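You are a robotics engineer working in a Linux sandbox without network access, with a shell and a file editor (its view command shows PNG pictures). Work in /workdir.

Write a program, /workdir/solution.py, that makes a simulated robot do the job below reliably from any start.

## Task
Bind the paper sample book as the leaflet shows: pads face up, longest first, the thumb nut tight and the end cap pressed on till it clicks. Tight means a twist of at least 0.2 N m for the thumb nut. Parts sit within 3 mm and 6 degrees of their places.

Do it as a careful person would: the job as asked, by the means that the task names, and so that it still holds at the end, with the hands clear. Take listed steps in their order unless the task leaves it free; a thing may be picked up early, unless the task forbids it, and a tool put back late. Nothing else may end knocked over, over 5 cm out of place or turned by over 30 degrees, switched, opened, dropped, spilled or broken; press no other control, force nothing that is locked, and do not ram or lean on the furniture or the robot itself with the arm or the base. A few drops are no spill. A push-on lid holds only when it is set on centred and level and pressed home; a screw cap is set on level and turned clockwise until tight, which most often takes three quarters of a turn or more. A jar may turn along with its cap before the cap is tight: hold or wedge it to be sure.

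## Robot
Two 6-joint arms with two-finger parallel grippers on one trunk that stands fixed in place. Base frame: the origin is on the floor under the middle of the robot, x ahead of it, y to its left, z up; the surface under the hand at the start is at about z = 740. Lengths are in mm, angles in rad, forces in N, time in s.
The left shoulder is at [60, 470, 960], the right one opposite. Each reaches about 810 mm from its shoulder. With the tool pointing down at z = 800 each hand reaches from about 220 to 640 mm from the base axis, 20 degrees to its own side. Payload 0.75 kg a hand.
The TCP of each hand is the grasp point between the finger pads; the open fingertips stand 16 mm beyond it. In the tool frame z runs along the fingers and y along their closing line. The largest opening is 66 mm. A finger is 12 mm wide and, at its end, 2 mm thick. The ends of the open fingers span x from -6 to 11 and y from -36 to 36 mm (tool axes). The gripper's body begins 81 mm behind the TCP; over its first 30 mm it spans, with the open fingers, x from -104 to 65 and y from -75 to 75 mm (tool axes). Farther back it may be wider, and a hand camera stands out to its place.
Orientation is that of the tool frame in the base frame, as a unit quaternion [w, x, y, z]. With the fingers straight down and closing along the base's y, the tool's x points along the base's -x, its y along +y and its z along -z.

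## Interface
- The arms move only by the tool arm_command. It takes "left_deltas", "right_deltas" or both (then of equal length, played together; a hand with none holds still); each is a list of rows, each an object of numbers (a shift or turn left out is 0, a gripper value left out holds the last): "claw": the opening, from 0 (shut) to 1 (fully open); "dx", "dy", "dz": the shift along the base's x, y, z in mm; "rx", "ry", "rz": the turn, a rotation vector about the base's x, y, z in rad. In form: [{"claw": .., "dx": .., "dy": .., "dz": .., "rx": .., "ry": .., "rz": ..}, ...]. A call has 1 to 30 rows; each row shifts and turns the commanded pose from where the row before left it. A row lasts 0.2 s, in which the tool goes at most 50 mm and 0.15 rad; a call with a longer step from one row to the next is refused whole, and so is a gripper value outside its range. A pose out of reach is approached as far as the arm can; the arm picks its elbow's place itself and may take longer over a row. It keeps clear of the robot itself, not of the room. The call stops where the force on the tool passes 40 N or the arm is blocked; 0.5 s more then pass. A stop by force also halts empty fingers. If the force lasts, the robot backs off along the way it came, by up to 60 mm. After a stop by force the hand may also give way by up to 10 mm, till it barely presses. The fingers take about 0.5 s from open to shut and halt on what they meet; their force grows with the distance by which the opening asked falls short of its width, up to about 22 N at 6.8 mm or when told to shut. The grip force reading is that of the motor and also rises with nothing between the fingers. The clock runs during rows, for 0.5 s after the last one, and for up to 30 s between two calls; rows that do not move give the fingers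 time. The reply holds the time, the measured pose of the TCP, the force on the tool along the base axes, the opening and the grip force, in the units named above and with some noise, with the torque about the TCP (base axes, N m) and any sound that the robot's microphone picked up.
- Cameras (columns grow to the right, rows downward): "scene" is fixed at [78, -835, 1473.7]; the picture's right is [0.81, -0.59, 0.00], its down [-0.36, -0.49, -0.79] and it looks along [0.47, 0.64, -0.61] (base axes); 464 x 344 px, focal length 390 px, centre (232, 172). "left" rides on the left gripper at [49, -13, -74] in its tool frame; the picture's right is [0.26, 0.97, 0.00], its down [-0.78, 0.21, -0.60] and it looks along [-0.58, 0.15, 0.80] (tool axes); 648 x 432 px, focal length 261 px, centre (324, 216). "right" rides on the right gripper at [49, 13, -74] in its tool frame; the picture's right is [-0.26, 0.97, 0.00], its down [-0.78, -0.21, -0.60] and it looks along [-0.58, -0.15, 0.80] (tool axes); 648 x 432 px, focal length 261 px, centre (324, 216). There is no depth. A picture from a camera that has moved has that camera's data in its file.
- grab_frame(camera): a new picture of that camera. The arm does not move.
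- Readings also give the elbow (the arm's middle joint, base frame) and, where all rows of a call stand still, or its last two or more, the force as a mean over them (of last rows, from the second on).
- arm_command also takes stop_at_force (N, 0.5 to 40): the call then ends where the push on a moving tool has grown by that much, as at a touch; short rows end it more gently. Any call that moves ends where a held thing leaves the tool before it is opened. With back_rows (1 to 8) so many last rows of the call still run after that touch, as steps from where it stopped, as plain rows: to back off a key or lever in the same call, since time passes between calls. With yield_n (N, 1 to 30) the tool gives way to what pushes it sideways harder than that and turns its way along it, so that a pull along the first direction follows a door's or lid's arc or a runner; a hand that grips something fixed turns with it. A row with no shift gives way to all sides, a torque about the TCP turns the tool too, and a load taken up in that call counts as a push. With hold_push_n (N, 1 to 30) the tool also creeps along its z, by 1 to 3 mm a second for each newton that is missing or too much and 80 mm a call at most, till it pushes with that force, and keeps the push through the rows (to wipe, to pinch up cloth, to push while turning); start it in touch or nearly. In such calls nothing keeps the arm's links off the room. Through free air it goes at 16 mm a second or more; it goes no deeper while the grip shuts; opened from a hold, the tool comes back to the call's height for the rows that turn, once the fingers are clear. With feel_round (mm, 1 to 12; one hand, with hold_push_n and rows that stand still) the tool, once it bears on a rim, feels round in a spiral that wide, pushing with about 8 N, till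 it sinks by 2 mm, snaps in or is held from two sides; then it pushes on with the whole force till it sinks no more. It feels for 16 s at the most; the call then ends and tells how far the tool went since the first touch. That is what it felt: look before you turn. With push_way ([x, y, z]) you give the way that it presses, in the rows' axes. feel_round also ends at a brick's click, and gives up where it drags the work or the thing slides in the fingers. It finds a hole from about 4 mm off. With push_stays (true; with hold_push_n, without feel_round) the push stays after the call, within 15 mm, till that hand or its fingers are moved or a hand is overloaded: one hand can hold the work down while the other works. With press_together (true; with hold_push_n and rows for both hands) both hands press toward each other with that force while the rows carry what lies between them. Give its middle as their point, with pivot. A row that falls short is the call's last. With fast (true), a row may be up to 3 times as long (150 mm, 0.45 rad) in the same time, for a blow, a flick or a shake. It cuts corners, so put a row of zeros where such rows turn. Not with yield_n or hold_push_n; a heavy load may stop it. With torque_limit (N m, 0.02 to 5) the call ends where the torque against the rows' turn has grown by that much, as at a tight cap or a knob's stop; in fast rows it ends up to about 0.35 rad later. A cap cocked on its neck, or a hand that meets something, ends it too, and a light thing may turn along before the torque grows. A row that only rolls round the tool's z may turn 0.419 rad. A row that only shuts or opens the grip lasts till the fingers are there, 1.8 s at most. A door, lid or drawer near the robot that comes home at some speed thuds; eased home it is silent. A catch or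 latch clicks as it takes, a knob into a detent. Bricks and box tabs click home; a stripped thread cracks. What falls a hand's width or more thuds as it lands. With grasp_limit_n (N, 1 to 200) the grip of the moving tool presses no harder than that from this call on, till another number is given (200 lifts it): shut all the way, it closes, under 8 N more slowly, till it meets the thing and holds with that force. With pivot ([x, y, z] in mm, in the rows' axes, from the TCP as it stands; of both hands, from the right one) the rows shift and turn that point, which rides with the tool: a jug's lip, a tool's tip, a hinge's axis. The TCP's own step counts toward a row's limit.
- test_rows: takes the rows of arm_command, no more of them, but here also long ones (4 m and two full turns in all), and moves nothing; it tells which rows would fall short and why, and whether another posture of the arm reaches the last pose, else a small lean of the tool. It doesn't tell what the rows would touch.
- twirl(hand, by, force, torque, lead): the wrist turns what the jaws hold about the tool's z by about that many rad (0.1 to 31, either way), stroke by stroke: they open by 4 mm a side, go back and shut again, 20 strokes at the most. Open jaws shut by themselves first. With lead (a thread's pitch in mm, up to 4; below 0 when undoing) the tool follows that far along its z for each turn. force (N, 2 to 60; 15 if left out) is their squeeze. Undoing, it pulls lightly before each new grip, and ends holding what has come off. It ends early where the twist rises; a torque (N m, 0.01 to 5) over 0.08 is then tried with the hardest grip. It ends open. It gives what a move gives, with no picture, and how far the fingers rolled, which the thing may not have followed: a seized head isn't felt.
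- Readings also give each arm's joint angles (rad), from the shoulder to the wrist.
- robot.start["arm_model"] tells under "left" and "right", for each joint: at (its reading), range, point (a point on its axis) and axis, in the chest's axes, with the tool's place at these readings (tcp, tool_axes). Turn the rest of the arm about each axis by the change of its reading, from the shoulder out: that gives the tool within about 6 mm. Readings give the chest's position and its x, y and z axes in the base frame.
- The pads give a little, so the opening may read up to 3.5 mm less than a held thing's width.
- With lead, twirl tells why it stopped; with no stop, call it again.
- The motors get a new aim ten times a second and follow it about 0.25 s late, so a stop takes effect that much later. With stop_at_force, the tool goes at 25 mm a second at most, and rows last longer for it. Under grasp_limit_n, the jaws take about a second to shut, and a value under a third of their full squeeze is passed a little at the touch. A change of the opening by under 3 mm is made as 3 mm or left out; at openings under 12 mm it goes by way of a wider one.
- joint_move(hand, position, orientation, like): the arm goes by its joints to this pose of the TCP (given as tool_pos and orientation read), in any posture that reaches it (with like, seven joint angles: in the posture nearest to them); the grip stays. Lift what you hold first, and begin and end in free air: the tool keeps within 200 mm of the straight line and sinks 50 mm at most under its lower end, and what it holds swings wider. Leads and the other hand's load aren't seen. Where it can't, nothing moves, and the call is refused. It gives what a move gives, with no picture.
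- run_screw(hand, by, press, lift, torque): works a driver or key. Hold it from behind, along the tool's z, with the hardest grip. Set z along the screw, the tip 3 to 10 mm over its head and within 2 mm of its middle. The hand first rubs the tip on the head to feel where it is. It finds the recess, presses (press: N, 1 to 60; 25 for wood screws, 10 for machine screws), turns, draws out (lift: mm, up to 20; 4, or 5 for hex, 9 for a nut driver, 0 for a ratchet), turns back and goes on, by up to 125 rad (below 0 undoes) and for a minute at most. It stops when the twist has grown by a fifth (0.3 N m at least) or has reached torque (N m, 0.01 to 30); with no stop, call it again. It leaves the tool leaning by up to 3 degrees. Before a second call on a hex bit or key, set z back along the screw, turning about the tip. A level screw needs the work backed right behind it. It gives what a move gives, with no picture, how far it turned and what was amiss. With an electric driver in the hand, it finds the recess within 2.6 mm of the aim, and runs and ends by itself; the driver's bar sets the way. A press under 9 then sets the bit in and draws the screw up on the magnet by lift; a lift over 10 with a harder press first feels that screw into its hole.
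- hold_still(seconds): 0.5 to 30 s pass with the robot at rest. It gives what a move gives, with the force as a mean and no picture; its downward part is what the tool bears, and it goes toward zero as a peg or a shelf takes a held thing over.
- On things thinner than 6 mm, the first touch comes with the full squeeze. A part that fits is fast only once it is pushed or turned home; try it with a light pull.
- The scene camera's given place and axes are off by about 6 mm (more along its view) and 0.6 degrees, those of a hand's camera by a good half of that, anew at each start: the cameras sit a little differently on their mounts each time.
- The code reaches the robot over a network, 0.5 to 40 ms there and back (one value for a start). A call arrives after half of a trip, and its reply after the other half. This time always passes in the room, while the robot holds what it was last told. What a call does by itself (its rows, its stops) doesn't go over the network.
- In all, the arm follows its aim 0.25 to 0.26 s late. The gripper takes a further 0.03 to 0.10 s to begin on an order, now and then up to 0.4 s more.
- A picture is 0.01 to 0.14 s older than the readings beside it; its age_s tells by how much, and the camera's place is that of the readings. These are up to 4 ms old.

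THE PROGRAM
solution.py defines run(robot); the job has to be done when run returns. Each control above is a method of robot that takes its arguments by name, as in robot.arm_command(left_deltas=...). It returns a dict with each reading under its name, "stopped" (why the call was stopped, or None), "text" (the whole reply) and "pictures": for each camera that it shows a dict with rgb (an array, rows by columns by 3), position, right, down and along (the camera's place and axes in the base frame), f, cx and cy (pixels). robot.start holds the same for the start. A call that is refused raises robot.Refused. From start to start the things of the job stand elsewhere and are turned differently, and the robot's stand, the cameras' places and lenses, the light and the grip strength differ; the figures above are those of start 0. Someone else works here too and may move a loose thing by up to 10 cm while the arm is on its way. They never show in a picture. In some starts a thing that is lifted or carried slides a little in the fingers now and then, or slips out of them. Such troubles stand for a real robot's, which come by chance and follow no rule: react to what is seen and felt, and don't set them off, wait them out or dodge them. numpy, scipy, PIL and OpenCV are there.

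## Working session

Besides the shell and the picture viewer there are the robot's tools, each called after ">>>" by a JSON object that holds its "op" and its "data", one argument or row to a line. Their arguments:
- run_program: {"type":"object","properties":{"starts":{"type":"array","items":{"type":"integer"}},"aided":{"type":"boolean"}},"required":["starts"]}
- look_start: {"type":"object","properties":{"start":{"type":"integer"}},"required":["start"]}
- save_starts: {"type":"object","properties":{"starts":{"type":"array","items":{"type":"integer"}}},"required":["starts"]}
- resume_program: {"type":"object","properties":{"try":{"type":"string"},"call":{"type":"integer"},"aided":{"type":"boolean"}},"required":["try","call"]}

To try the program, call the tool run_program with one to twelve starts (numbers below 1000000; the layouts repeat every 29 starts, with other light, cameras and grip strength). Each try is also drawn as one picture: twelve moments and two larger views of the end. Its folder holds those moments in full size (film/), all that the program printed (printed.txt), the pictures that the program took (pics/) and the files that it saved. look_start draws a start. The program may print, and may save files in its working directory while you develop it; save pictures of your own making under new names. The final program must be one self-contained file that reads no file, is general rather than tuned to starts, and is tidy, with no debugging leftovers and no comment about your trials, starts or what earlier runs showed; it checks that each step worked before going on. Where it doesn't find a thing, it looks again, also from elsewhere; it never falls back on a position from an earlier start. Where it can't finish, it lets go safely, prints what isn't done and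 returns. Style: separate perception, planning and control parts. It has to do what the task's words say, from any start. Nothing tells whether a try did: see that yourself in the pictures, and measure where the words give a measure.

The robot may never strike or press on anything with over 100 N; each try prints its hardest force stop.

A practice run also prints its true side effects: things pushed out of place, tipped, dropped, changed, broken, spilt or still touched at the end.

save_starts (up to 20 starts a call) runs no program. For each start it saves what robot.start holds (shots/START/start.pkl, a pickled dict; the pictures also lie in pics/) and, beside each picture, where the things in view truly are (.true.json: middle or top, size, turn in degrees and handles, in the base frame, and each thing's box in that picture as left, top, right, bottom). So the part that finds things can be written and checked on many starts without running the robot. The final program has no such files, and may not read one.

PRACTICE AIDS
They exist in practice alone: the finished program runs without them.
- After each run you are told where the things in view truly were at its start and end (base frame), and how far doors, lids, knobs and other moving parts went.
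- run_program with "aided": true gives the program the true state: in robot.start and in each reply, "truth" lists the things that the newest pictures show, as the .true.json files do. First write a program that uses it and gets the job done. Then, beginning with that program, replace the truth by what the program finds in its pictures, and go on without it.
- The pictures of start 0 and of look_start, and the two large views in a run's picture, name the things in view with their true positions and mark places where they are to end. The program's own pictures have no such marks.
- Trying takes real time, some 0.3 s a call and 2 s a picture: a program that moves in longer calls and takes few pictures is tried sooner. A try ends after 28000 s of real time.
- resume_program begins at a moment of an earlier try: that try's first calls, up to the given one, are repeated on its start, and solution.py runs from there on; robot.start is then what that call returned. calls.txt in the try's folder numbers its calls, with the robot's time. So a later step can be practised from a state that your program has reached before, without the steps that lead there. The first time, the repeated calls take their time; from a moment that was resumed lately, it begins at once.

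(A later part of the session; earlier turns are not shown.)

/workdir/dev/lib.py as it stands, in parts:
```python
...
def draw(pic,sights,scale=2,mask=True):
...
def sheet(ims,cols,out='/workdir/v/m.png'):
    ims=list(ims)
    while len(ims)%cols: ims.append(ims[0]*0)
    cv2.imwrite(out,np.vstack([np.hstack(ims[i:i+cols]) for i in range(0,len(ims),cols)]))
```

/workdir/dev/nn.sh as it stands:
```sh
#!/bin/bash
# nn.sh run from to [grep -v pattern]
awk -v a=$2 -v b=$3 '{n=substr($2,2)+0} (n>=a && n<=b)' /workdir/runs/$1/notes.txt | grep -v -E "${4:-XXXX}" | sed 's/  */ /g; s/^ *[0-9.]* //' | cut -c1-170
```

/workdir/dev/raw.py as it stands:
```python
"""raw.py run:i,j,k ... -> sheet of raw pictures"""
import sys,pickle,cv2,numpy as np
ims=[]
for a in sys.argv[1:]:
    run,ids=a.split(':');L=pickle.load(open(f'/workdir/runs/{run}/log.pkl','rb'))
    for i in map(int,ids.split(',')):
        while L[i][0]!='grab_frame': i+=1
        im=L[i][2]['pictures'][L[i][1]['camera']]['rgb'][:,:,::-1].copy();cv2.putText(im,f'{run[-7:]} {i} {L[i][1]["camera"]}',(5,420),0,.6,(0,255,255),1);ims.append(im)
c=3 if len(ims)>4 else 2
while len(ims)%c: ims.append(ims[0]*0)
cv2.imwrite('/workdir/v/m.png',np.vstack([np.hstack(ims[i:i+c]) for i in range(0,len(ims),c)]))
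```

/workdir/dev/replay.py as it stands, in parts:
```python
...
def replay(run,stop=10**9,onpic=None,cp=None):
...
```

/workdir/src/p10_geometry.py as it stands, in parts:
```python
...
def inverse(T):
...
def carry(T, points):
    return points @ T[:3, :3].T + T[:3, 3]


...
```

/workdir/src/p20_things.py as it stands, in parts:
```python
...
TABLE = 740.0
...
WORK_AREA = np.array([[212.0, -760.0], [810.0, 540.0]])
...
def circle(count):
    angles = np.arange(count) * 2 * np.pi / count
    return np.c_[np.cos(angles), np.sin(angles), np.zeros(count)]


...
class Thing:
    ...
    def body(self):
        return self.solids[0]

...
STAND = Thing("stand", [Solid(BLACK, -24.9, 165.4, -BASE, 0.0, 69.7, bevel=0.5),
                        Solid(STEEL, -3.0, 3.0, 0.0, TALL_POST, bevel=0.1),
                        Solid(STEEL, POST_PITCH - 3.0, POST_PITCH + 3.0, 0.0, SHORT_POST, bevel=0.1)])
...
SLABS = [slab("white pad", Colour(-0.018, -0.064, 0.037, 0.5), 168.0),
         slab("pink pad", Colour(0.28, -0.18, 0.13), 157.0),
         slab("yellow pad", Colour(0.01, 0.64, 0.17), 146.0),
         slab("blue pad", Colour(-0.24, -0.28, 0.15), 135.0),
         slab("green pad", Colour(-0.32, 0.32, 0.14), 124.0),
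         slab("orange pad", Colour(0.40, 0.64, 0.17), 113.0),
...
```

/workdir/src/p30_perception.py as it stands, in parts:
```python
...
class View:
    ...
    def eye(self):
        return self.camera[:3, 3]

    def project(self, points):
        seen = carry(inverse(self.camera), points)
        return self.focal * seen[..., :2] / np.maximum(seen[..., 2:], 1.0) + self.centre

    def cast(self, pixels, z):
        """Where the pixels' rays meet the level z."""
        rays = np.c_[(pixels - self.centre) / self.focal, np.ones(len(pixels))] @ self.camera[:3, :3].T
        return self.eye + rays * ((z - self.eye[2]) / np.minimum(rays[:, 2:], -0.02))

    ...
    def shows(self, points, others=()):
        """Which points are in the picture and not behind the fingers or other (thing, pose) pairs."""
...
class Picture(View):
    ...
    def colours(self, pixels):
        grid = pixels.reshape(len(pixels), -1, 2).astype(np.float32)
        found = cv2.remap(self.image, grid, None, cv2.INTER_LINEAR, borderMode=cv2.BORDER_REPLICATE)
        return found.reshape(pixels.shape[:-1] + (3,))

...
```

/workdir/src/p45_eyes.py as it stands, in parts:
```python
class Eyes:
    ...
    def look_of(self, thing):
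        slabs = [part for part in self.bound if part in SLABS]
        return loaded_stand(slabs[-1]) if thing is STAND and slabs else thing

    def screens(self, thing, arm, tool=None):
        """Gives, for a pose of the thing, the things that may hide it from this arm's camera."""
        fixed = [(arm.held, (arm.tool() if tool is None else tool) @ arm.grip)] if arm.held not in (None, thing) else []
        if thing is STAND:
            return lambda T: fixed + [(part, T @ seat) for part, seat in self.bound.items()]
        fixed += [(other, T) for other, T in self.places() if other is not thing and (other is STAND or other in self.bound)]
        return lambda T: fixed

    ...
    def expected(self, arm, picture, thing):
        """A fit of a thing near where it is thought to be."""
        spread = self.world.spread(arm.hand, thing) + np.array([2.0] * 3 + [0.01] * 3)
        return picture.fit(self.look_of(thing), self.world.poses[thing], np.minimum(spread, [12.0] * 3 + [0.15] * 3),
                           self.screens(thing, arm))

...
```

```bash
cd /workdir/dev; ./nn.sh 030_start36 355 420 'turn \[' | head -90; python3 raw.py 030_start36:311,346,349,352,355,358
```

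```text
#355 < observe r orange sh0.88 sc0.92 sp0.00 mk0.00 (446.6,-84.3,789.3 y-82.6 s0.0)
#355 < inspect pic
#355 > approach R orange route[right c4.1 x11 lean23 turn-0 w48 ] True
#355 > inspect R orange (448.0,-94.8,804.4 y97.4 s22.9)
#357 < move R (450.2,-112.2,845.8 y97.4 s22.9) [ 0.87 0.65 1.04 0.12 -0.19 -0.28] [-10.40 -7.10 2.20]
#358 < observe r orange sh1.00 sc1.00 sp0.00 mk0.00 (446.8,-84.1,789.4 y-82.6 s0.0)
#358 < inspect pic
#358 < approach route[right c2.1 x11 lean23 turn-0 w48 ]
#358 > pick R orange x11 lean23 turn-0 w48
#359 < move R (448.9,-100.0,817.4 y97.4 s22.9) [-1.13 2.64 0.49 0.26 -0.13 0.12] [-12.80 -10.30 4.90]
#360 < move R (448.5,-97.3,810.9 y97.4 s22.9) [ 0.88 0.33 0.1 0.03 -0.2 0.24] [-12.60 -9.80 3.50]
#361 < move R (448.2,-94.6,804.5 y97.4 s22.9) [ 1.5 -0.18 1.85 -0.03 -0.41 -0.1 ] [-6.50 -7.10 4.50]
#363 < set_opening R 0.00 47.40
#364 T green [ 454. -131. 785. -84. 0.] -> [ 453. -132. 814. -84. 1.]
#364 T orange [ 454. -126. 792. -84. 0.] -> [ 453. -127. 821. -84. 1.]
#364 < move R (449.0,-95.0,839.4 y97.4 s22.8) [-1.09 -0.91 -5.82 -0.53 0.45 0.1 ] [0.10 0.00 -10.40]
#365 grip True [ 0.02 0.05 -0.26 -0.25 -0.08 -1.09] tip [ 2.79 -0.01 1.98]
#365 < pick True
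#365 > aim R
#366 T stand [ 456. -154. 797. -84. 0.] -> [ 450. -158. 797. -80. 0.]
#366 T white [ 457. -154. 757. -83. 0.] -> [ 450. -158. 757. -79. 0.]
#366 T pink [ 456. -148. 764. -83. 0.] -> [ 450. -153. 764. -79. 0.]
#366 T yellow [ 456. -143. 771. -82. 0.] -> [ 449. -148. 771. -78. 0.]
#366 T blue [ 455. -137. 778. -83. 0.] -> [ 448. -142. 778. -79. 0.]
#366 T green [ 453. -132. 814. -84. 1.] -> [ 439. -136. 826. -88. 20.]
#366 T orange [ 453. -127. 821. -84. 1.] -> [ 439. -147. 876. -83. 0.]
#368 grip True [ 0.08 -0. -0.07 0.09 0.06 -0.09] tip [ 2.71 -0. 2.05]
#369 T orange [ 438. -148. 876. -83. 0.] -> [ 436. -150. 886. -83. 1.]
#370 T orange [ 436. -150. 886. -83. 1.] -> [ 439. -148. 890. -83. 0.]
#370 < move R (432.0,-116.9,905.3 y99.0 s22.8) [ 0.68 0.01 -2.99 -0.32 0.33 -0.18] [1.40 -0.20 -6.90]
#371 grip True [ 0. -0.02 -0.04 0.01 0. 0.03] tip [2.7 0.01 2.09]
#372 T orange [ 439. -148. 890. -83. 0.] -> [ 324. -500. 1005. -2. 23.]
#372 > inspect L stand
#374 < move L (410.3,-30.3,961.3 y120.0 s17.2) [-0.24 0.09 -1.35 0.21 0.07 0.01] [3.70 -3.40 6.30]
#375 > sweep [stand] 0.00
#378 < observe l purple sh1.00 sc1.00 sp0.01 mk1.00 (370.4,319.4,752.0 y-98.3 s0.0)
#378 < observe l red sh1.00 sc0.91 sp0.01 mk1.00 (536.0,278.0,752.0 y-97.3 s0.0)
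#381 < observe l stand sh0.58 sc0.81 sp0.21 mk0.58 (434.4,-82.8,754.0 y-79.1 s0.0)
#381 < observe l purple sh1.00 sc0.98 sp0.01 mk1.00 (370.4,319.4,752.0 y-98.3 s0.0)
#381 < observe l red sh1.00 sc1.00 sp0.01 mk1.00 (536.0,278.0,752.0 y-97.3 s0.0)
#381 < observe l cover sh1.00 sc1.00 sp0.13 mk0.63 (451.4,288.4,752.0 y-97.4 s0.0)
#383 T orange [ 323. -500. 1005. -2. 23.] -> [ 455. -170. 910. -79. 2.]
#384 T orange [ 455. -170. 910. -79. 2.] -> [ 453. -170. 891. -79. 0.]
#384 < move R (445.0,-138.0,905.4 y102.1 s22.8) [ 0.81 -0.38 -1.23 0. 0.04 -0.17] [-9.40 -5.60 1.10]
#385 grip True [ 0.59 -0.04 -0.05 0.04 0.01 0.02] tip [2.11 0.05 2.14]
#386 T orange [ 453. -170. 891. -79. 0.] -> [ 451. -153. 894. -79. 1.]
#387 T orange [ 451. -153. 894. -79. 1.] -> [ 450. -152. 878. -80. 0.]
#387 < move R (441.7,-120.7,891.5 y102.0 s22.8) [ 1.16 0.34 -0.44 0.01 -0.23 -0.22] [-12.10 -9.10 0.20]
#388 grip True [-0. 0. -0. 0.07 -0.02 0. ] tip [2.12 0.05 2.14]
#389 T orange [ 450. -152. 878. -80. 0.] -> [ 325. -500. 1005. -2. 23.]
#389 > inspect L stand
#391 < move L (398.1,-29.4,961.4 y120.0 s17.2) [ 0.02 -0.12 -0.46 0.03 0.08 0.13] [0.20 -0.60 5.00]
#392 > sweep [stand] 0.00
#395 < observe l purple sh1.00 sc1.00 sp0.01 mk1.00 (370.3,319.5,752.0 y-98.4 s0.0)
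#395 < observe l red sh1.00 sc0.93 sp0.01 mk1.00 (536.0,278.0,752.0 y-97.3 s0.0)
#395 < observe l cover sh1.00 sc1.00 sp0.14 mk0.52 (451.4,288.4,752.0 y-97.4 s0.0)
#398 < observe l stand sh0.59 sc0.88 sp0.21 mk0.66 (434.7,-84.5,754.0 y-79.4 s0.0)
#398 < observe l purple sh1.00 sc1.00 sp0.01 mk1.00 (370.3,319.4,752.0 y-98.4 s0.0)
#398 < observe l red sh1.00 sc1.00 sp0.01 mk1.00 (535.9,278.0,752.0 y-97.3 s0.0)
#400 T orange [ 324. -500. 1005. -2. 23.] -> [ 452. -154. 910. -80. 2.]
#401 T orange [ 452. -154. 910. -80. 2.] -> [ 450. -155. 893. -80. 0.]
#401 < move R (442.0,-122.1,905.4 y101.7 s22.9) [ 0.47 -0.75 0.82 -0.03 -0.28 0.1 ] [2.20 -0.30 5.70]
#402 grip True [ 0.64 -0.02 -0.02 0.02 0.05 0.04] tip [1.47 0.07 2.15]
#403 T orange [ 450. -155. 893. -80. 0.] -> [ 448. -141. 894. -80. 1.]
#404 T orange [ 448. -141. 894. -80. 1.] -> [ 447. -141. 879. -80. 0.]
#404 < move R (439.3,-107.7,891.5 y101.6 s22.8) [ 0.74 -0.64 0.69 0.1 -0.14 -0.12] [-12.50 -9.70 1.30]
#405 grip True [ 0.02 0.08 -0.02 0.12 -0.04 -0.05] tip [1.45 0. 2.17]
#406 T orange [ 447. -141. 879. -80. 0.] -> [ 325. -499. 1005. -1. 23.]
#406 > inspect L stand
#408 < move L (398.4,-30.7,961.4 y120.0 s17.2) [ 1.45 -0.89 -1.01 -0.11 -0.33 -0.21] [-17.00 24.80 -7.20]
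#409 > sweep [stand] 0.00
#412 < observe l purple sh1.00 sc1.00 sp0.01 mk1.00 (370.3,319.4,752.0 y-98.4 s0.0)
#412 < observe l red sh1.00 sc0.93 sp0.01 mk1.00 (535.9,278.0,752.0 y-97.3 s0.0)
#412 < observe l cover sh1.00 sc1.00 sp0.14 mk0.50 (451.4,288.4,752.0 y-97.4 s0.0)
#415 < observe l stand sh0.55 sc0.88 sp0.25 mk0.65 (434.2,-84.0,754.0 y-79.5 s0.0)
#415 < observe l purple sh1.00 sc0.99 sp0.01 mk1.00 (370.3,319.4,752.0 y-98.4 s0.0)
#415 < observe l red sh1.00 sc1.00 sp0.01 mk1.00 (535.9,278.0,752.0 y-97.3 s0.0)
#415 < observe l cover sh1.00 sc1.00 sp0.13 mk0.54 (451.3,288.4,752.0 y-97.4 s0.0)
#416 < aim False
#416 > set_aside R
#416 > put_down R (286.8,-252.8,740.0 y60.0 s0.0)
#417 T orange [ 324. -500. 1005. -1. 23.] -> [ 316. -211. 793. 60. 2.]
#418 T orange [ 316. -211. 793. 60. 2.] -> [ 313. -215. 781. 60. 1.]
#418 < move R (291.5,-244.3,790.5 y-118.9 s22.8) [ 2.2 1.28 2.41 0.32 -0.35 -0.22] [2.00 1.70 4.60]
#419 grip True [ 0.39 -0.01 -0.03 -0.09 0.05 0.03] tip [1.05 0. 2.21]
#420 T orange [ 313. -215. 781. 60. 1.] -> [ 312. -216. 757. 60. 1.]
#420 < move R (291.3,-244.6,765.5 y-118.9 s22.8) [ 1.53 0.88 2.7 0.26 -0.42 -0.06] [1.50 1.60 5.10]
```

View /workdir/v/m.png

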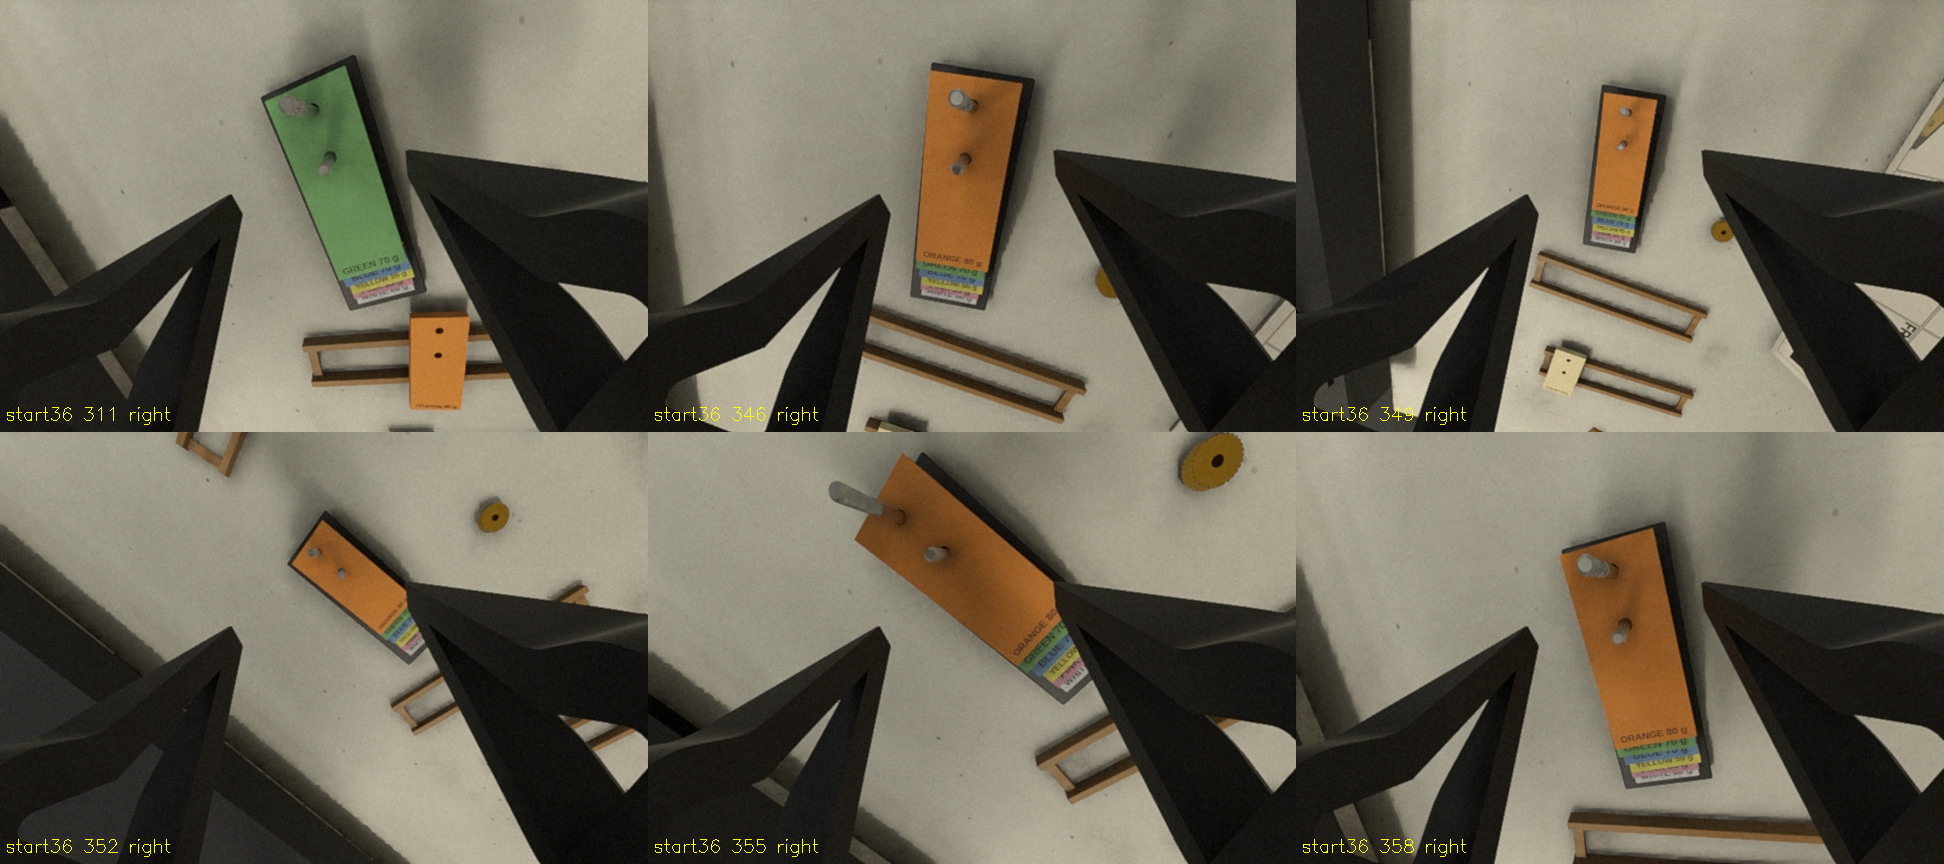

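```bash
cd /workdir/dev; cat > k3.py <<'E'
from replay import *
import lib
ims=[]
def on(i,B,arm,p):
    if i in (327,337,346,349,352):
        s=B.eyes.expected(arm,p,STAND)
        T=s.pose;eye=carry(inverse(T),p.eye);look=B.eyes.look_of(STAND);others=B.eyes.screens(STAND,arm)(T)
        face=carry(T,look.face(eye));face=face[np.all([p.shows(face+2.5*w,others) for w in circle(4)],axis=0)]
        e=s.edges
        print(i,'share %.2f score %.2f spill %.2f marks %.2f'%(s.share,s.score,s.spill,s.marks),len(face),p.colours(p.project(face)).round(2)[:6].tolist() if len(face) else '',[(k,kind,int(((e.solids==k)&(e.kinds==kind)).sum()),round(s.matched[(e.solids==k)&(e.kinds==kind)].mean(),2)) for k in range(4) for kind in range(3) if ((e.solids==k)&(e.kinds==kind)).any()],B.eyes.whites[arm.hand][-3:])
        c=p.project(carry(T,STAND.body.middle)).astype(int)*3;im=draw(p,[s],3);ims.append(cv2.getRectSubPix(im,(620,900),(float(c[0]),float(c[1]))))
replay('030_start36',353,on,'orange')
sheet(ims[2:],3)
E
python3 k3.py
```

```text
327 share 0.43 score 0.67 spill 0.30 marks 0.69 11 [[0.17000000178813934, 0.18000000715255737, 0.17000000178813934], [0.15000000596046448, 0.1599999964237213, 0.15000000596046448], [0.11999999731779099, 0.12999999523162842, 0.10999999940395355], [0.10999999940395355, 0.10999999940395355, 0.10000000149011612], [0.09000000357627869, 0.09000000357627869, 0.09000000357627869], [0.10999999940395355, 0.11999999731779099, 0.10000000149011612]] [(0, 0, 73, np.float64(1.0)), (1, 0, 61, np.float64(0.9)), (2, 0, 39, np.float64(0.69)), (3, 0, 56, np.float64(0.46))] [array([174.06, 162.66, 143.73], dtype=float32), array([174.06, 162.66, 143.73], dtype=float32), array([174.06, 162.66, 143.73], dtype=float32)]
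337 share 0.27 score 0.64 spill 0.32 marks 0.89 7 [[0.33000001311302185, 0.3499999940395355, 0.3499999940395355], [0.2199999988079071, 0.23000000417232513, 0.23999999463558197], [0.18000000715255737, 0.18000000715255737, 0.18000000715255737], [0.1599999964237213, 0.17000000178813934, 0.1599999964237213], [0.28999999165534973, 0.30000001192092896, 0.3199999928474426], [0.14000000059604645, 0.15000000596046448, 0.15000000596046448]] [(0, 0, 49, np.float64(0.57)), (0, 1, 25, np.float64(1.0)), (1, 0, 26, np.float64(0.92)), (3, 0, 2, np.float64(0.5))] [array([174.06, 162.66, 143.73], dtype=float32), array([174.06, 162.66, 143.73], dtype=float32), array([174.06, 162.66, 143.73], dtype=float32)]
346 share 1.00 score 0.34 spill 0.25 marks 0.78 33 [[0.15000000596046448, 0.1599999964237213, 0.1599999964237213], [0.12999999523162842, 0.11999999731779099, 0.10999999940395355], [0.11999999731779099, 0.10000000149011612, 0.10000000149011612], [0.10000000149011612, 0.10000000149011612, 0.07999999821186066], [0.10000000149011612, 0.07999999821186066, 0.05000000074505806], [0.10000000149011612, 0.07999999821186066, 0.03999999910593033]] [(0, 0, 180, np.float64(1.0)), (1, 0, 57, np.float64(0.98)), (2, 0, 34, np.float64(0.85)), (3, 0, 114, np.float64(0.65))] [array([174.06, 162.66, 143.73], dtype=float32), array([174.06, 162.66, 143.73], dtype=float32), array([174.06, 162.66, 143.73], dtype=float32)]
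349 share 1.00 score 0.55 spill 0.23 marks 0.69 39 [[0.3199999928474426, 0.3199999928474426, 0.3400000035762787], [0.27000001072883606, 0.25999999046325684, 0.27000001072883606], [0.1899999976158142, 0.1599999964237213, 0.12999999523162842], [0.17000000178813934, 0.18000000715255737, 0.18000000715255737], [0.18000000715255737, 0.18000000715255737, 0.17000000178813934], [0.15000000596046448, 0.12999999523162842, 0.12999999523162842]] [(0, 0, 180, np.float64(1.0)), (1, 0, 57, np.float64(0.46)), (2, 0, 35, np.float64(0.17)), (3, 0, 114, np.float64(0.96))] [array([174.06, 162.66, 143.73], dtype=float32), array([174.06, 162.66, 143.73], dtype=float32), array([165.98, 160.94, 141.63], dtype=float32)]
352 share 0.84 score 0.49 spill 0.27 marks 0.94 25 [[0.20000000298023224, 0.1899999976158142, 0.18000000715255737], [0.1599999964237213, 0.14000000059604645, 0.12999999523162842], [0.14000000059604645, 0.11999999731779099, 0.11999999731779099], [0.10999999940395355, 0.10000000149011612, 0.10000000149011612], [0.10999999940395355, 0.10000000149011612, 0.07999999821186066], [0.09000000357627869, 0.09000000357627869, 0.07000000029802322]] [(0, 0, 139, np.float64(1.0)), (1, 0, 56, np.float64(0.98)), (2, 0, 35, np.float64(1.0)), (3, 0, 107, np.float64(0.9))] [array([174.06, 162.66, 143.73], dtype=float32), array([165.98, 160.94, 141.63], dtype=float32), array([160.35, 155.95, 137.74], dtype=float32)]
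```

View /workdir/v/m.png

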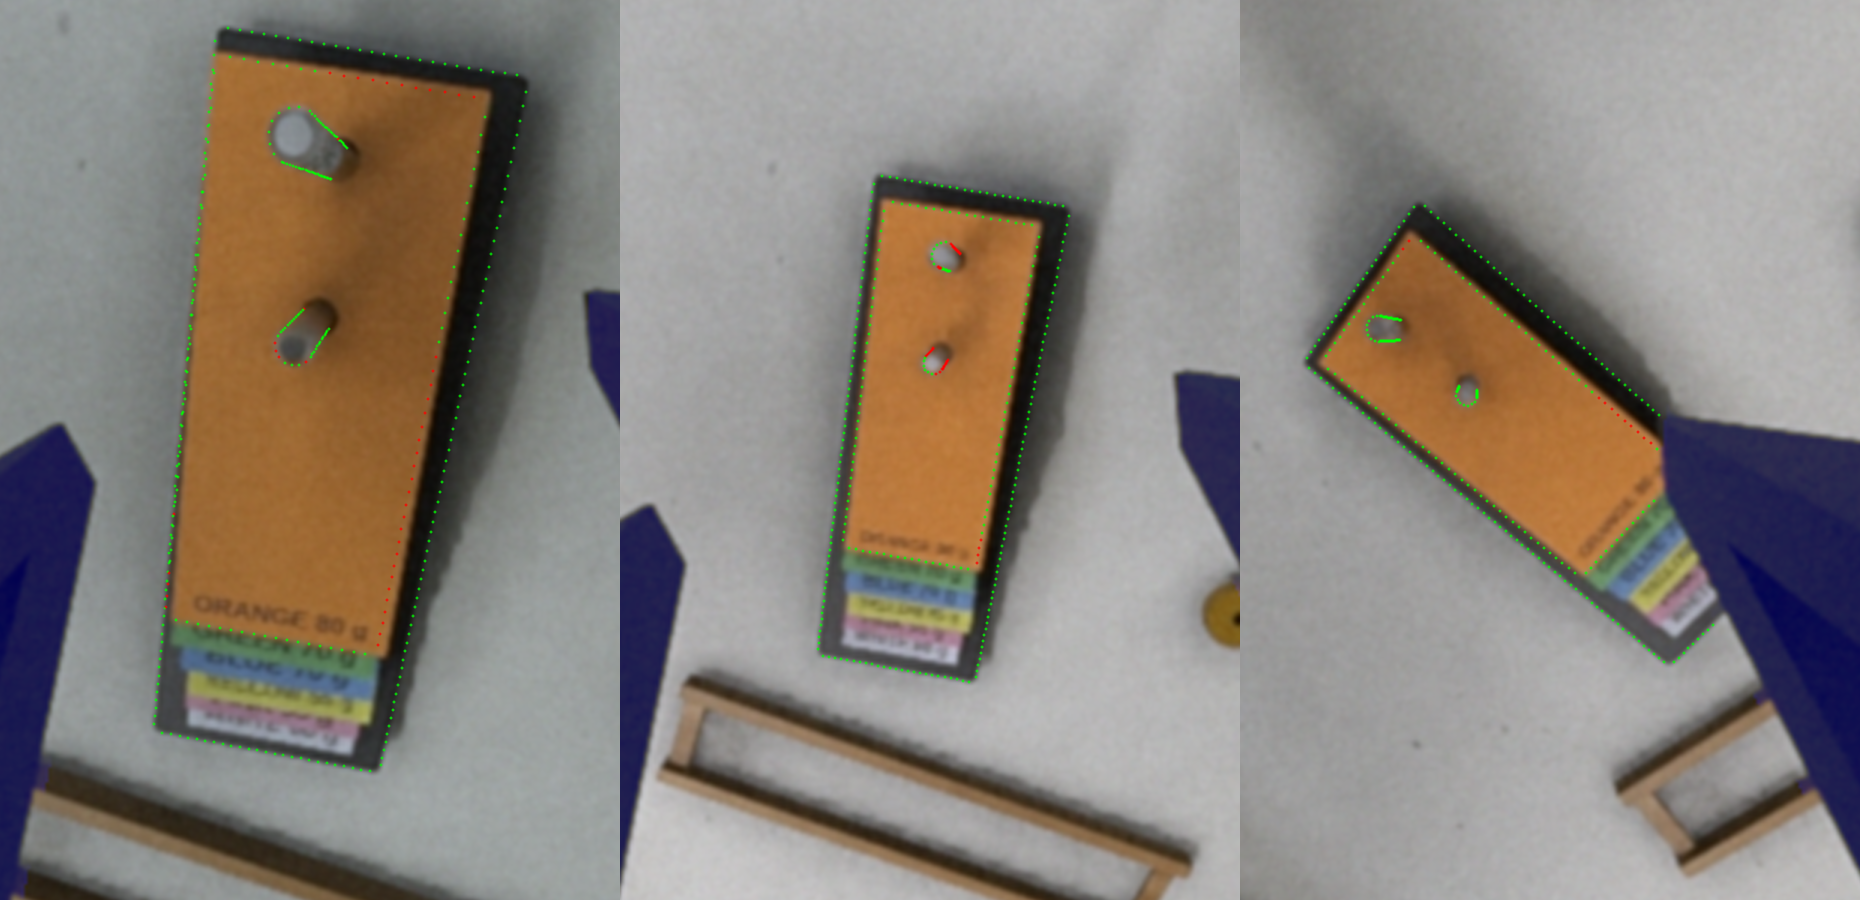

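```bash
cd /workdir/dev; ./nn.sh 030_start33 0 70 'turn \[| move ' | head -90; python3 raw.py 030_start33:20,24,28,32,36,42,48,54,60
```

```text
#0 > sweep [stand white pink yellow blue]
#4 < observe l purple sh1.00 sc0.96 sp0.01 mk1.00 (384.1,263.5,752.0 y-86.9 s0.0)
#4 < observe l red sh1.00 sc0.87 sp0.01 mk1.00 (555.2,257.1,752.0 y-85.6 s0.0)
#4 < observe l cover sh1.00 sc0.68 sp0.14 mk0.77 (474.8,218.9,752.0 y94.3 s0.0)
#7 < observe l white sh0.86 sc0.96 sp0.05 mk1.00 (508.9,115.3,752.0 y-114.0 s0.0)
#7 < observe l green sh1.00 sc0.98 sp0.01 mk1.00 (426.4,135.6,752.0 y-114.3 s0.0)
#7 < observe l purple sh1.00 sc1.00 sp0.01 mk1.00 (395.0,269.4,752.0 y-88.4 s0.0)
#7 < observe l red sh1.00 sc1.00 sp0.01 mk1.00 (565.8,257.1,752.0 y-87.2 s0.0)
#7 < observe l cover sh1.00 sc1.00 sp0.10 mk0.64 (480.7,252.4,752.0 y-87.3 s0.0)
#7 < observe l end sh1.00 sc1.00 sp0.01 mk0.98 (596.6,-200.8,740.0 y25.7 s0.0)
#10 < observe l white sh0.71 sc0.97 sp0.03 mk1.00 (511.5,116.4,752.0 y-114.9 s0.0)
#10 < observe l blue sh1.00 sc0.97 sp0.02 mk1.00 (585.2,59.2,752.0 y-119.8 s0.0)
#10 < observe l red sh1.00 sc1.00 sp0.01 mk1.00 (567.0,257.4,752.0 y-87.1 s0.0)
#10 < observe l cover sh1.00 sc1.00 sp0.13 mk0.71 (481.6,252.5,752.0 y-87.2 s0.0)
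#10 < observe l thumb sh1.00 sc0.98 sp0.12 mk1.00 (637.4,-137.0,740.0 y16.8 s0.0)
#13 < observe l red sh1.00 sc1.00 sp0.01 mk1.00 (566.8,257.1,752.0 y-87.1 s0.0)
#13 < observe l thumb sh1.00 sc1.00 sp0.12 mk1.00 (638.4,-137.3,740.0 y15.6 s0.0)
#20 < observe r thumb sh1.00 sc1.00 sp0.20 mk1.00 (636.0,-139.9,740.0 y15.5 s0.0)
#20 < observe r end sh1.00 sc1.00 sp0.01 mk0.98 (593.4,-205.7,740.0 y26.6 s0.0)
#23 < observe r yellow sh1.00 sc0.99 sp0.02 mk1.00 (502.2,-365.5,752.0 y-87.5 s0.0)
#23 < observe r thumb sh1.00 sc1.00 sp0.20 mk1.00 (628.5,-145.0,740.0 y16.0 s0.0)
#23 < observe r end sh1.00 sc1.00 sp0.00 mk0.99 (587.9,-207.9,740.0 y26.3 s0.0)
#26 < observe r stand sh0.81 sc0.64 sp0.01 mk0.66 (504.8,-253.8,754.0 y173.1 s0.0)
#26 < observe r yellow sh1.00 sc0.71 sp0.02 mk0.87 (499.6,-367.8,752.0 y-87.7 s0.0)
#26 < observe r red sh1.00 sc0.73 sp0.01 mk1.00 (560.8,250.2,752.0 y-88.0 s0.0)
#26 < observe r thumb sh1.00 sc1.00 sp0.21 mk1.00 (624.9,-145.0,740.0 y17.9 s0.0)
#26 < observe r end sh1.00 sc0.96 sp0.00 mk0.87 (584.5,-208.6,740.0 y26.4 s0.0)
#29 < observe r stand sh1.00 sc0.96 sp0.01 mk0.80 (504.4,-253.1,754.0 y173.4 s0.0)
#29 < observe r yellow sh0.62 sc1.00 sp0.02 mk0.66 (500.3,-366.8,752.0 y-87.4 s0.0)
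#29 < observe r green sh1.00 sc0.76 sp0.01 mk1.00 (420.4,132.7,752.0 y-115.6 s0.0)
#29 < observe r red sh0.77 sc0.82 sp0.01 mk1.00 (561.7,252.1,752.0 y-88.0 s0.0)
#29 < observe r cover sh1.00 sc0.89 sp0.17 mk1.00 (476.5,248.7,752.0 y-88.1 s0.0)
#29 < observe r clamp sh1.00 sc0.70 sp0.18 mk1.00 (335.1,-500.2,728.9 y134.4 s0.0)
#29 < observe r thumb sh1.00 sc1.00 sp0.21 mk1.00 (626.1,-143.2,740.0 y17.2 s0.0)
#29 < observe r end sh1.00 sc0.86 sp0.00 mk0.63 (585.8,-206.7,740.0 y26.5 s0.0)
#32 < observe r stand sh1.00 sc0.94 sp0.01 mk0.72 (505.5,-251.2,754.0 y173.5 s0.0)
#32 < observe r green sh0.74 sc0.58 sp0.01 mk1.00 (420.7,133.6,752.0 y-115.5 s0.0)
#32 < observe r thumb sh1.00 sc1.00 sp0.21 mk1.00 (626.4,-142.9,740.0 y17.5 s0.0)
#32 < observe r end sh1.00 sc0.79 sp0.00 mk0.49 (586.0,-206.5,740.0 y26.6 s0.0)
#35 < observe r yellow sh0.84 sc0.99 sp0.02 mk0.86 (501.7,-365.5,752.0 y-87.3 s0.0)
#35 < observe r clamp sh1.00 sc0.73 sp0.20 mk0.88 (334.9,-489.9,740.0 y134.5 s0.0)
#38 < observe r stand sh0.77 sc0.86 sp0.01 mk0.73 (504.7,-253.5,754.0 y173.4 s0.0)
#38 < observe r yellow sh0.89 sc0.94 sp0.02 mk1.00 (500.3,-365.5,752.1 y-87.3 s0.0)
#41 < observe r yellow sh1.00 sc0.69 sp0.01 mk1.00 (500.1,-365.5,752.1 y-87.3 s0.0)
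#41 < observe r thumb sh1.00 sc1.00 sp0.18 mk1.00 (625.1,-144.6,740.0 y17.7 s0.0)
#41 < observe r end sh1.00 sc0.97 sp0.00 mk0.89 (584.9,-208.1,740.0 y26.1 s0.0)
#44 < observe r thumb sh1.00 sc1.00 sp0.17 mk1.00 (625.1,-144.5,740.0 y18.1 s0.0)
#44 < observe r end sh1.00 sc1.00 sp0.00 mk0.99 (585.2,-207.9,740.0 y25.2 s0.0)
#47 checkpoint white
#47 > bind white
#47 > approach R white route[right c12.6 x78 lean23 turn-0 w48 (319.4,-61.0,740.0 y-30.0 s0.0)] True
#47 > inspect R white (470.8,41.5,767.1 y64.3 s22.9)
#56 > sweep [white] 0.00
#60 < observe l green sh0.79 sc0.90 sp0.01 mk1.00 (420.1,132.3,752.0 y-115.5 s0.0)
#60 < observe l purple sh1.00 sc1.00 sp0.01 mk1.00 (391.8,264.6,752.0 y-89.1 s0.0)
#60 < observe l red sh1.00 sc0.81 sp0.01 mk1.00 (562.4,249.6,752.1 y-88.1 s0.0)
#60 < observe l cover sh1.00 sc1.00 sp0.11 mk1.00 (477.0,246.3,752.0 y-88.2 s0.0)
#63 < observe l white sh0.85 sc0.99 sp0.05 mk1.00 (505.5,108.4,752.0 y-115.8 s0.0)
#63 < observe l green sh0.98 sc0.98 sp0.01 mk1.00 (422.2,130.4,752.0 y-115.7 s0.0)
#63 < observe l purple sh1.00 sc0.98 sp0.01 mk1.00 (393.6,262.9,752.0 y-89.3 s0.0)
#63 < observe l red sh1.00 sc1.00 sp0.01 mk1.00 (564.2,247.3,752.0 y-88.2 s0.0)
#63 < observe l cover sh1.00 sc1.00 sp0.12 mk0.99 (479.1,244.0,752.0 y-88.3 s0.0)
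#63 < observe l end sh0.95 sc1.00 sp0.01 mk0.97 (586.3,-211.6,740.0 y25.4 s0.0)
#64 > approach R white route[right c12.6 x78 lean23 turn-0 w48 (319.4,-61.0,740.0 y-30.0 s0.0)] True
#64 > inspect R white (472.8,37.5,767.1 y63.9 s22.9)
```

View /workdir/v/m.png

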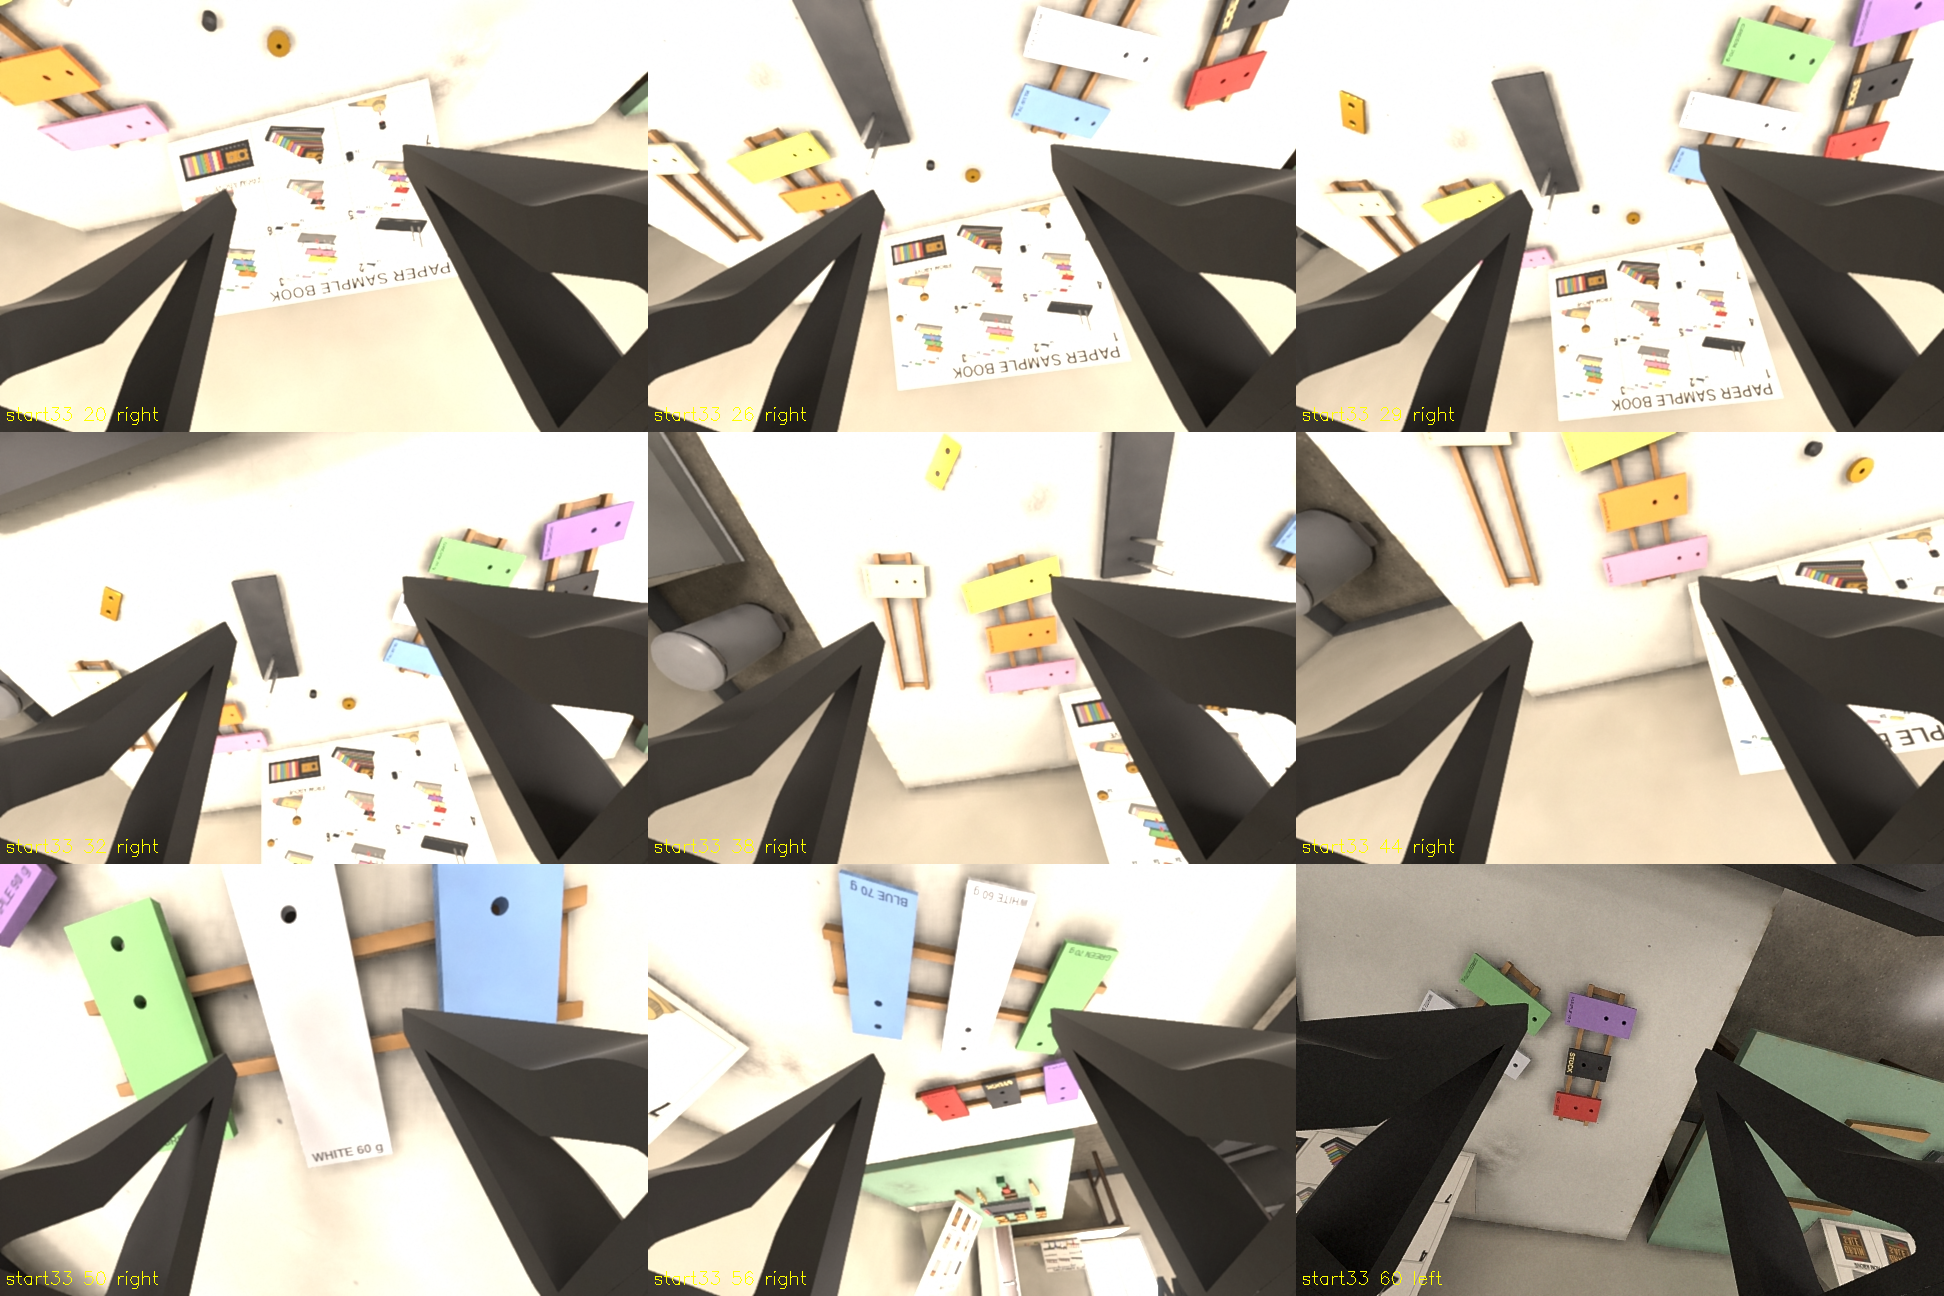

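```bash
cd /workdir/dev; cat ex.py | head -30; cat > k4.py <<'E'
from replay import *
import lib
run=sys.argv[1];hand=sys.argv[2];stop=int(sys.argv[3])
def on(i,B,arm,p):
    if arm.hand!=hand: return
    raw=B.robot.L[i][2]['pictures'][hand]['rgb'].astype(float)
    pixels = np.argwhere(p.clear[::4, ::4])[:, ::-1] * 4
    spots = p.cast(pixels, TABLE)[:, :2]
    pixels = pixels[((spots > WORK_AREA[0] + 50) & (spots < WORK_AREA[1] - 130)).all(axis=1)]
    c=raw[pixels[:,1],pixels[:,0]];light=c.mean(1);b=c[light>0.7*np.percentile(light,90)];u=b[b.max(1)<250]
    ch=lambda x:np.array([np.log(x[...,0]/x[...,1]),np.log(x[...,1]/x[...,2])]).T
    t=np.median(u,0)
    out=[]
    for th in SLABS[:9]:
        if th in B.world.poses:
            T=B.world.poses[th];f=carry(T,th.face(carry(inverse(T),p.eye)));f=f[p.shows(f)]
            if len(f)>8:
                x=p.project(f).round().astype(int);m=np.median(raw[x[:,1],x[:,0]],0);out.append(f"{th.name[:3]}{m.astype(int)}{ch(m/t+.024)-[th.body.colour.red,th.body.colour.yellow]}")
    print(i,'z%.0f'%p.eye[2],np.median(b,0),'unclipped %.2f'%(len(u)/len(b)),t,ch(t),*out)
replay(run,stop,on)
E
python3 k4.py 030_start33 right 57 | sed 's/  */ /g'; python3 k4.py 030_start34 left 75 | sed 's/  */ /g'
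```

```text
from lib import *
import os
rows=[]
for s in sorted(map(int,os.listdir('/workdir/shots'))):
    st=start(s)
    for h in('left','right','scene'):
        im=st['pictures'][h]['rgb'];top=im[:150].reshape(-1,3) if h!='scene' else im[120:300,120:350].reshape(-1,3);w=np.percentile(top,70,axis=0)
        rows.append((s,h,w,(top>=253).mean(axis=0)))
H=[r for r in rows if r[1]!='scene']
print(len(H));print(np.percentile([r[2].mean() for r in H],[0,2,10,25,50,75,90,95,98,100]))
for r in sorted(H,key=lambda r:-r[2].max())[:26]: print(r,[x[2].mean().round() for x in rows if x[0]==r[0]])
print()
for r in sorted(H,key=lambda r:r[2].max())[:6]: print(r)
c=np.log(np.array([r[2] for r in H]));print(np.percentile(c[:,0]-c[:,1],[0,5,50,95,100]),np.percentile(c[:,1]-c[:,2],[0,5,50,95,100]))
20 z1067 [255. 255. 255.] unclipped 0.06 [228.5 203. 185. ] [0.12 0.09]
23 z1070 [255. 255. 254.] unclipped 0.08 [229. 209. 190.] [0.09 0.1 ] blu[194 230 255][-0.02 0.09] red[255 112 97][-0.19 0.01]
26 z1111 [255. 255. 255.] unclipped 0.08 [229. 207.5 185. ] [0.1 0.11] whi[255 255 255][-0.08 -0.05] yel[255 255 155][-0.11 -0.27] blu[207 245 255][-0.02 0.13] red[255 120 105][-0.25 -0.02]
29 z1125 [255. 255. 255.] unclipped 0.08 [226. 207. 185.5] [0.09 0.11] whi[255 255 255][-0.07 -0.04] yel[255 255 147][-0.1 -0.21] blu[204 242 255][-0.01 0.12] gre[205 255 173][ 0.02 -0.05] pur[248 187 255][-0.02 0.03] red[255 120 105][-0.24 -0.02]
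32 z1144 [255. 255. 255.] unclipped 0.04 [224. 204. 188.] [0.09 0.08] blu[215 253 255][-0.01 0.19] gre[212 255 179][ 0.05 -0.05] pur[255 196 255][-0.05 0.1 ]
35 z1146 [255. 255. 255.] unclipped 0.05 [232. 208. 183.] [0.11 0.13] yel[255 255 139][-0.12 -0.17]
38 z1156 [255. 255. 255.] unclipped 0.06 [229. 206. 184.] [0.11 0.11] yel[255 255 149][-0.11 -0.23]
41 z1147 [255. 255. 254.] unclipped 0.07 [229. 204. 181.] [0.12 0.12] yel[255 255 154][-0.12 -0.26]
44 z1141 [255. 255. 251.] unclipped 0.10 [233. 205. 182.] [0.13 0.12] yel[255 255 146][-0.14 -0.21]
47 z1102 [255. 254. 244.] unclipped 0.14 [235. 205.5 185. ] [0.13 0.11]
50 z891 [255. 254. 244.] unclipped 0.13 [220. 207. 189.] [0.06 0.09] whi[255 254 254][-0.04 -0.03] blu[180 213 254][0.02 0.02] gre[204 255 172][ 0.04 -0.02]
53 z958 [255. 255. 254.] unclipped 0.10 [225. 207. 191.] [0.08 0.08] whi[255 255 255][-0.06 -0.01] blu[194 229 255][-0. 0.1] gre[201 255 170][ 0.01 -0. ] pur[244 184 255][-0.02 0.04]
56 z965 [255. 255. 255.] unclipped 0.11 [222.5 209. 190. ] [0.06 0.1 ] whi[255 255 255][-0.04 -0.03] blu[194 229 255][0.02 0.08] gre[213 255 180][ 0.08 -0.07] pur[255 196 255][-0.01 0.09] red[255 118 103][-0.2 -0.01]
4 z1164 [195. 197. 180.] unclipped 1.00 [195. 197. 180.] [-0.01 0.09]
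7 z1163 [167. 169. 154.] unclipped 1.00 [167. 169. 154.] [-0.01 0.09] whi[179 184 179][ 0. -0.] blu[104 135 164][-0. -0.] pur[130 106 151][-0. 0.01] red[158 64 54][-0.01 0.02]
10 z1140 [168. 170. 155.] unclipped 1.00 [168. 170. 155.] [-0.01 0.09] whi[177 182 177][0. 0.] blu[105 135 164][0.01 0. ] gre[109 153 100][-0. 0.01] pur[130 106 152][-0. 0.] red[158 63 55][0. 0.]
13 z1135 [179. 182. 166.] unclipped 1.00 [179. 182. 166.] [-0.02 0.09] whi[187 192 187][ 0.01 -0. ] blu[111 143 173][0.01 0. ] pur[137 112 159][0. 0.01] red[170 69 60][-0.01 0. ]
16 z1097 [162. 165. 153.] unclipped 1.00 [162. 165. 153.] [-0.02 0.08] blu[100 131 159][-0. 0.02] red[155 62 53][0.01 0.04]
51 z895 [141. 145. 138.] unclipped 1.00 [141. 145. 138.] [-0.03 0.05] whi[149 154 149][0.01 0.05] blu[ 89 116 140][0.01 0.05] gre[ 98 138 90][0.01 0.05] pur[114 93 134][0.01 0.04] red[120 46 40][0.05 0.04]
54 z1011 [171. 173. 160.] unclipped 1.00 [171. 173. 160.] [-0.01 0.08] whi[183 188 183][0. 0.01] blu[106 137 166][0. 0.02] gre[115 162 106][-0. 0.02] pur[135 111 158][-0.01 0.02]
57 z896 [152. 155. 147.] unclipped 1.00 [152. 155. 147.] [-0.02 0.05] whi[158 163 157][0.01 0.05] blu[ 95 124 150][0. 0.04] gre[103 146 94][0. 0.05] pur[122 99 143][0.01 0.03] red[130 50 43][0.04 0.05]
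63 z880 [148. 153. 148.] unclipped 1.00 [148. 153. 148.] [-0.03 0.03] blu[ 97 127 154][0.01 0.06] gre[106 150 98][0.01 0.06] pur[124 101 145][0.02 0.06]
69 z885 [157. 160. 150.] unclipped 1.00 [157. 160. 150.] [-0.02 0.06] whi[161 166 160][0.01 0.04] blu[ 98 128 156][0. 0.02] gre[104 147 96][0. 0.03] pur[124 100 145][0.02 0.02]
72 z1011 [166. 168. 155.] unclipped 1.00 [166. 168. 155.] [-0.01 0.08] whi[177 183 177][-0. 0.02] blu[103 134 161][-0. 0.02] gre[111 156 102][0. 0.01] pur[132 108 154][-0. 0.02]
75 z898 [150. 153. 143.] unclipped 1.00 [150. 153. 143.] [-0.02 0.07] whi[155 160 155][0.01 0.03] blu[ 93 122 148][-0. 0.03] gre[ 99 140 90][0. 0.04] pur[117 95 138][0.01 0.01]
```

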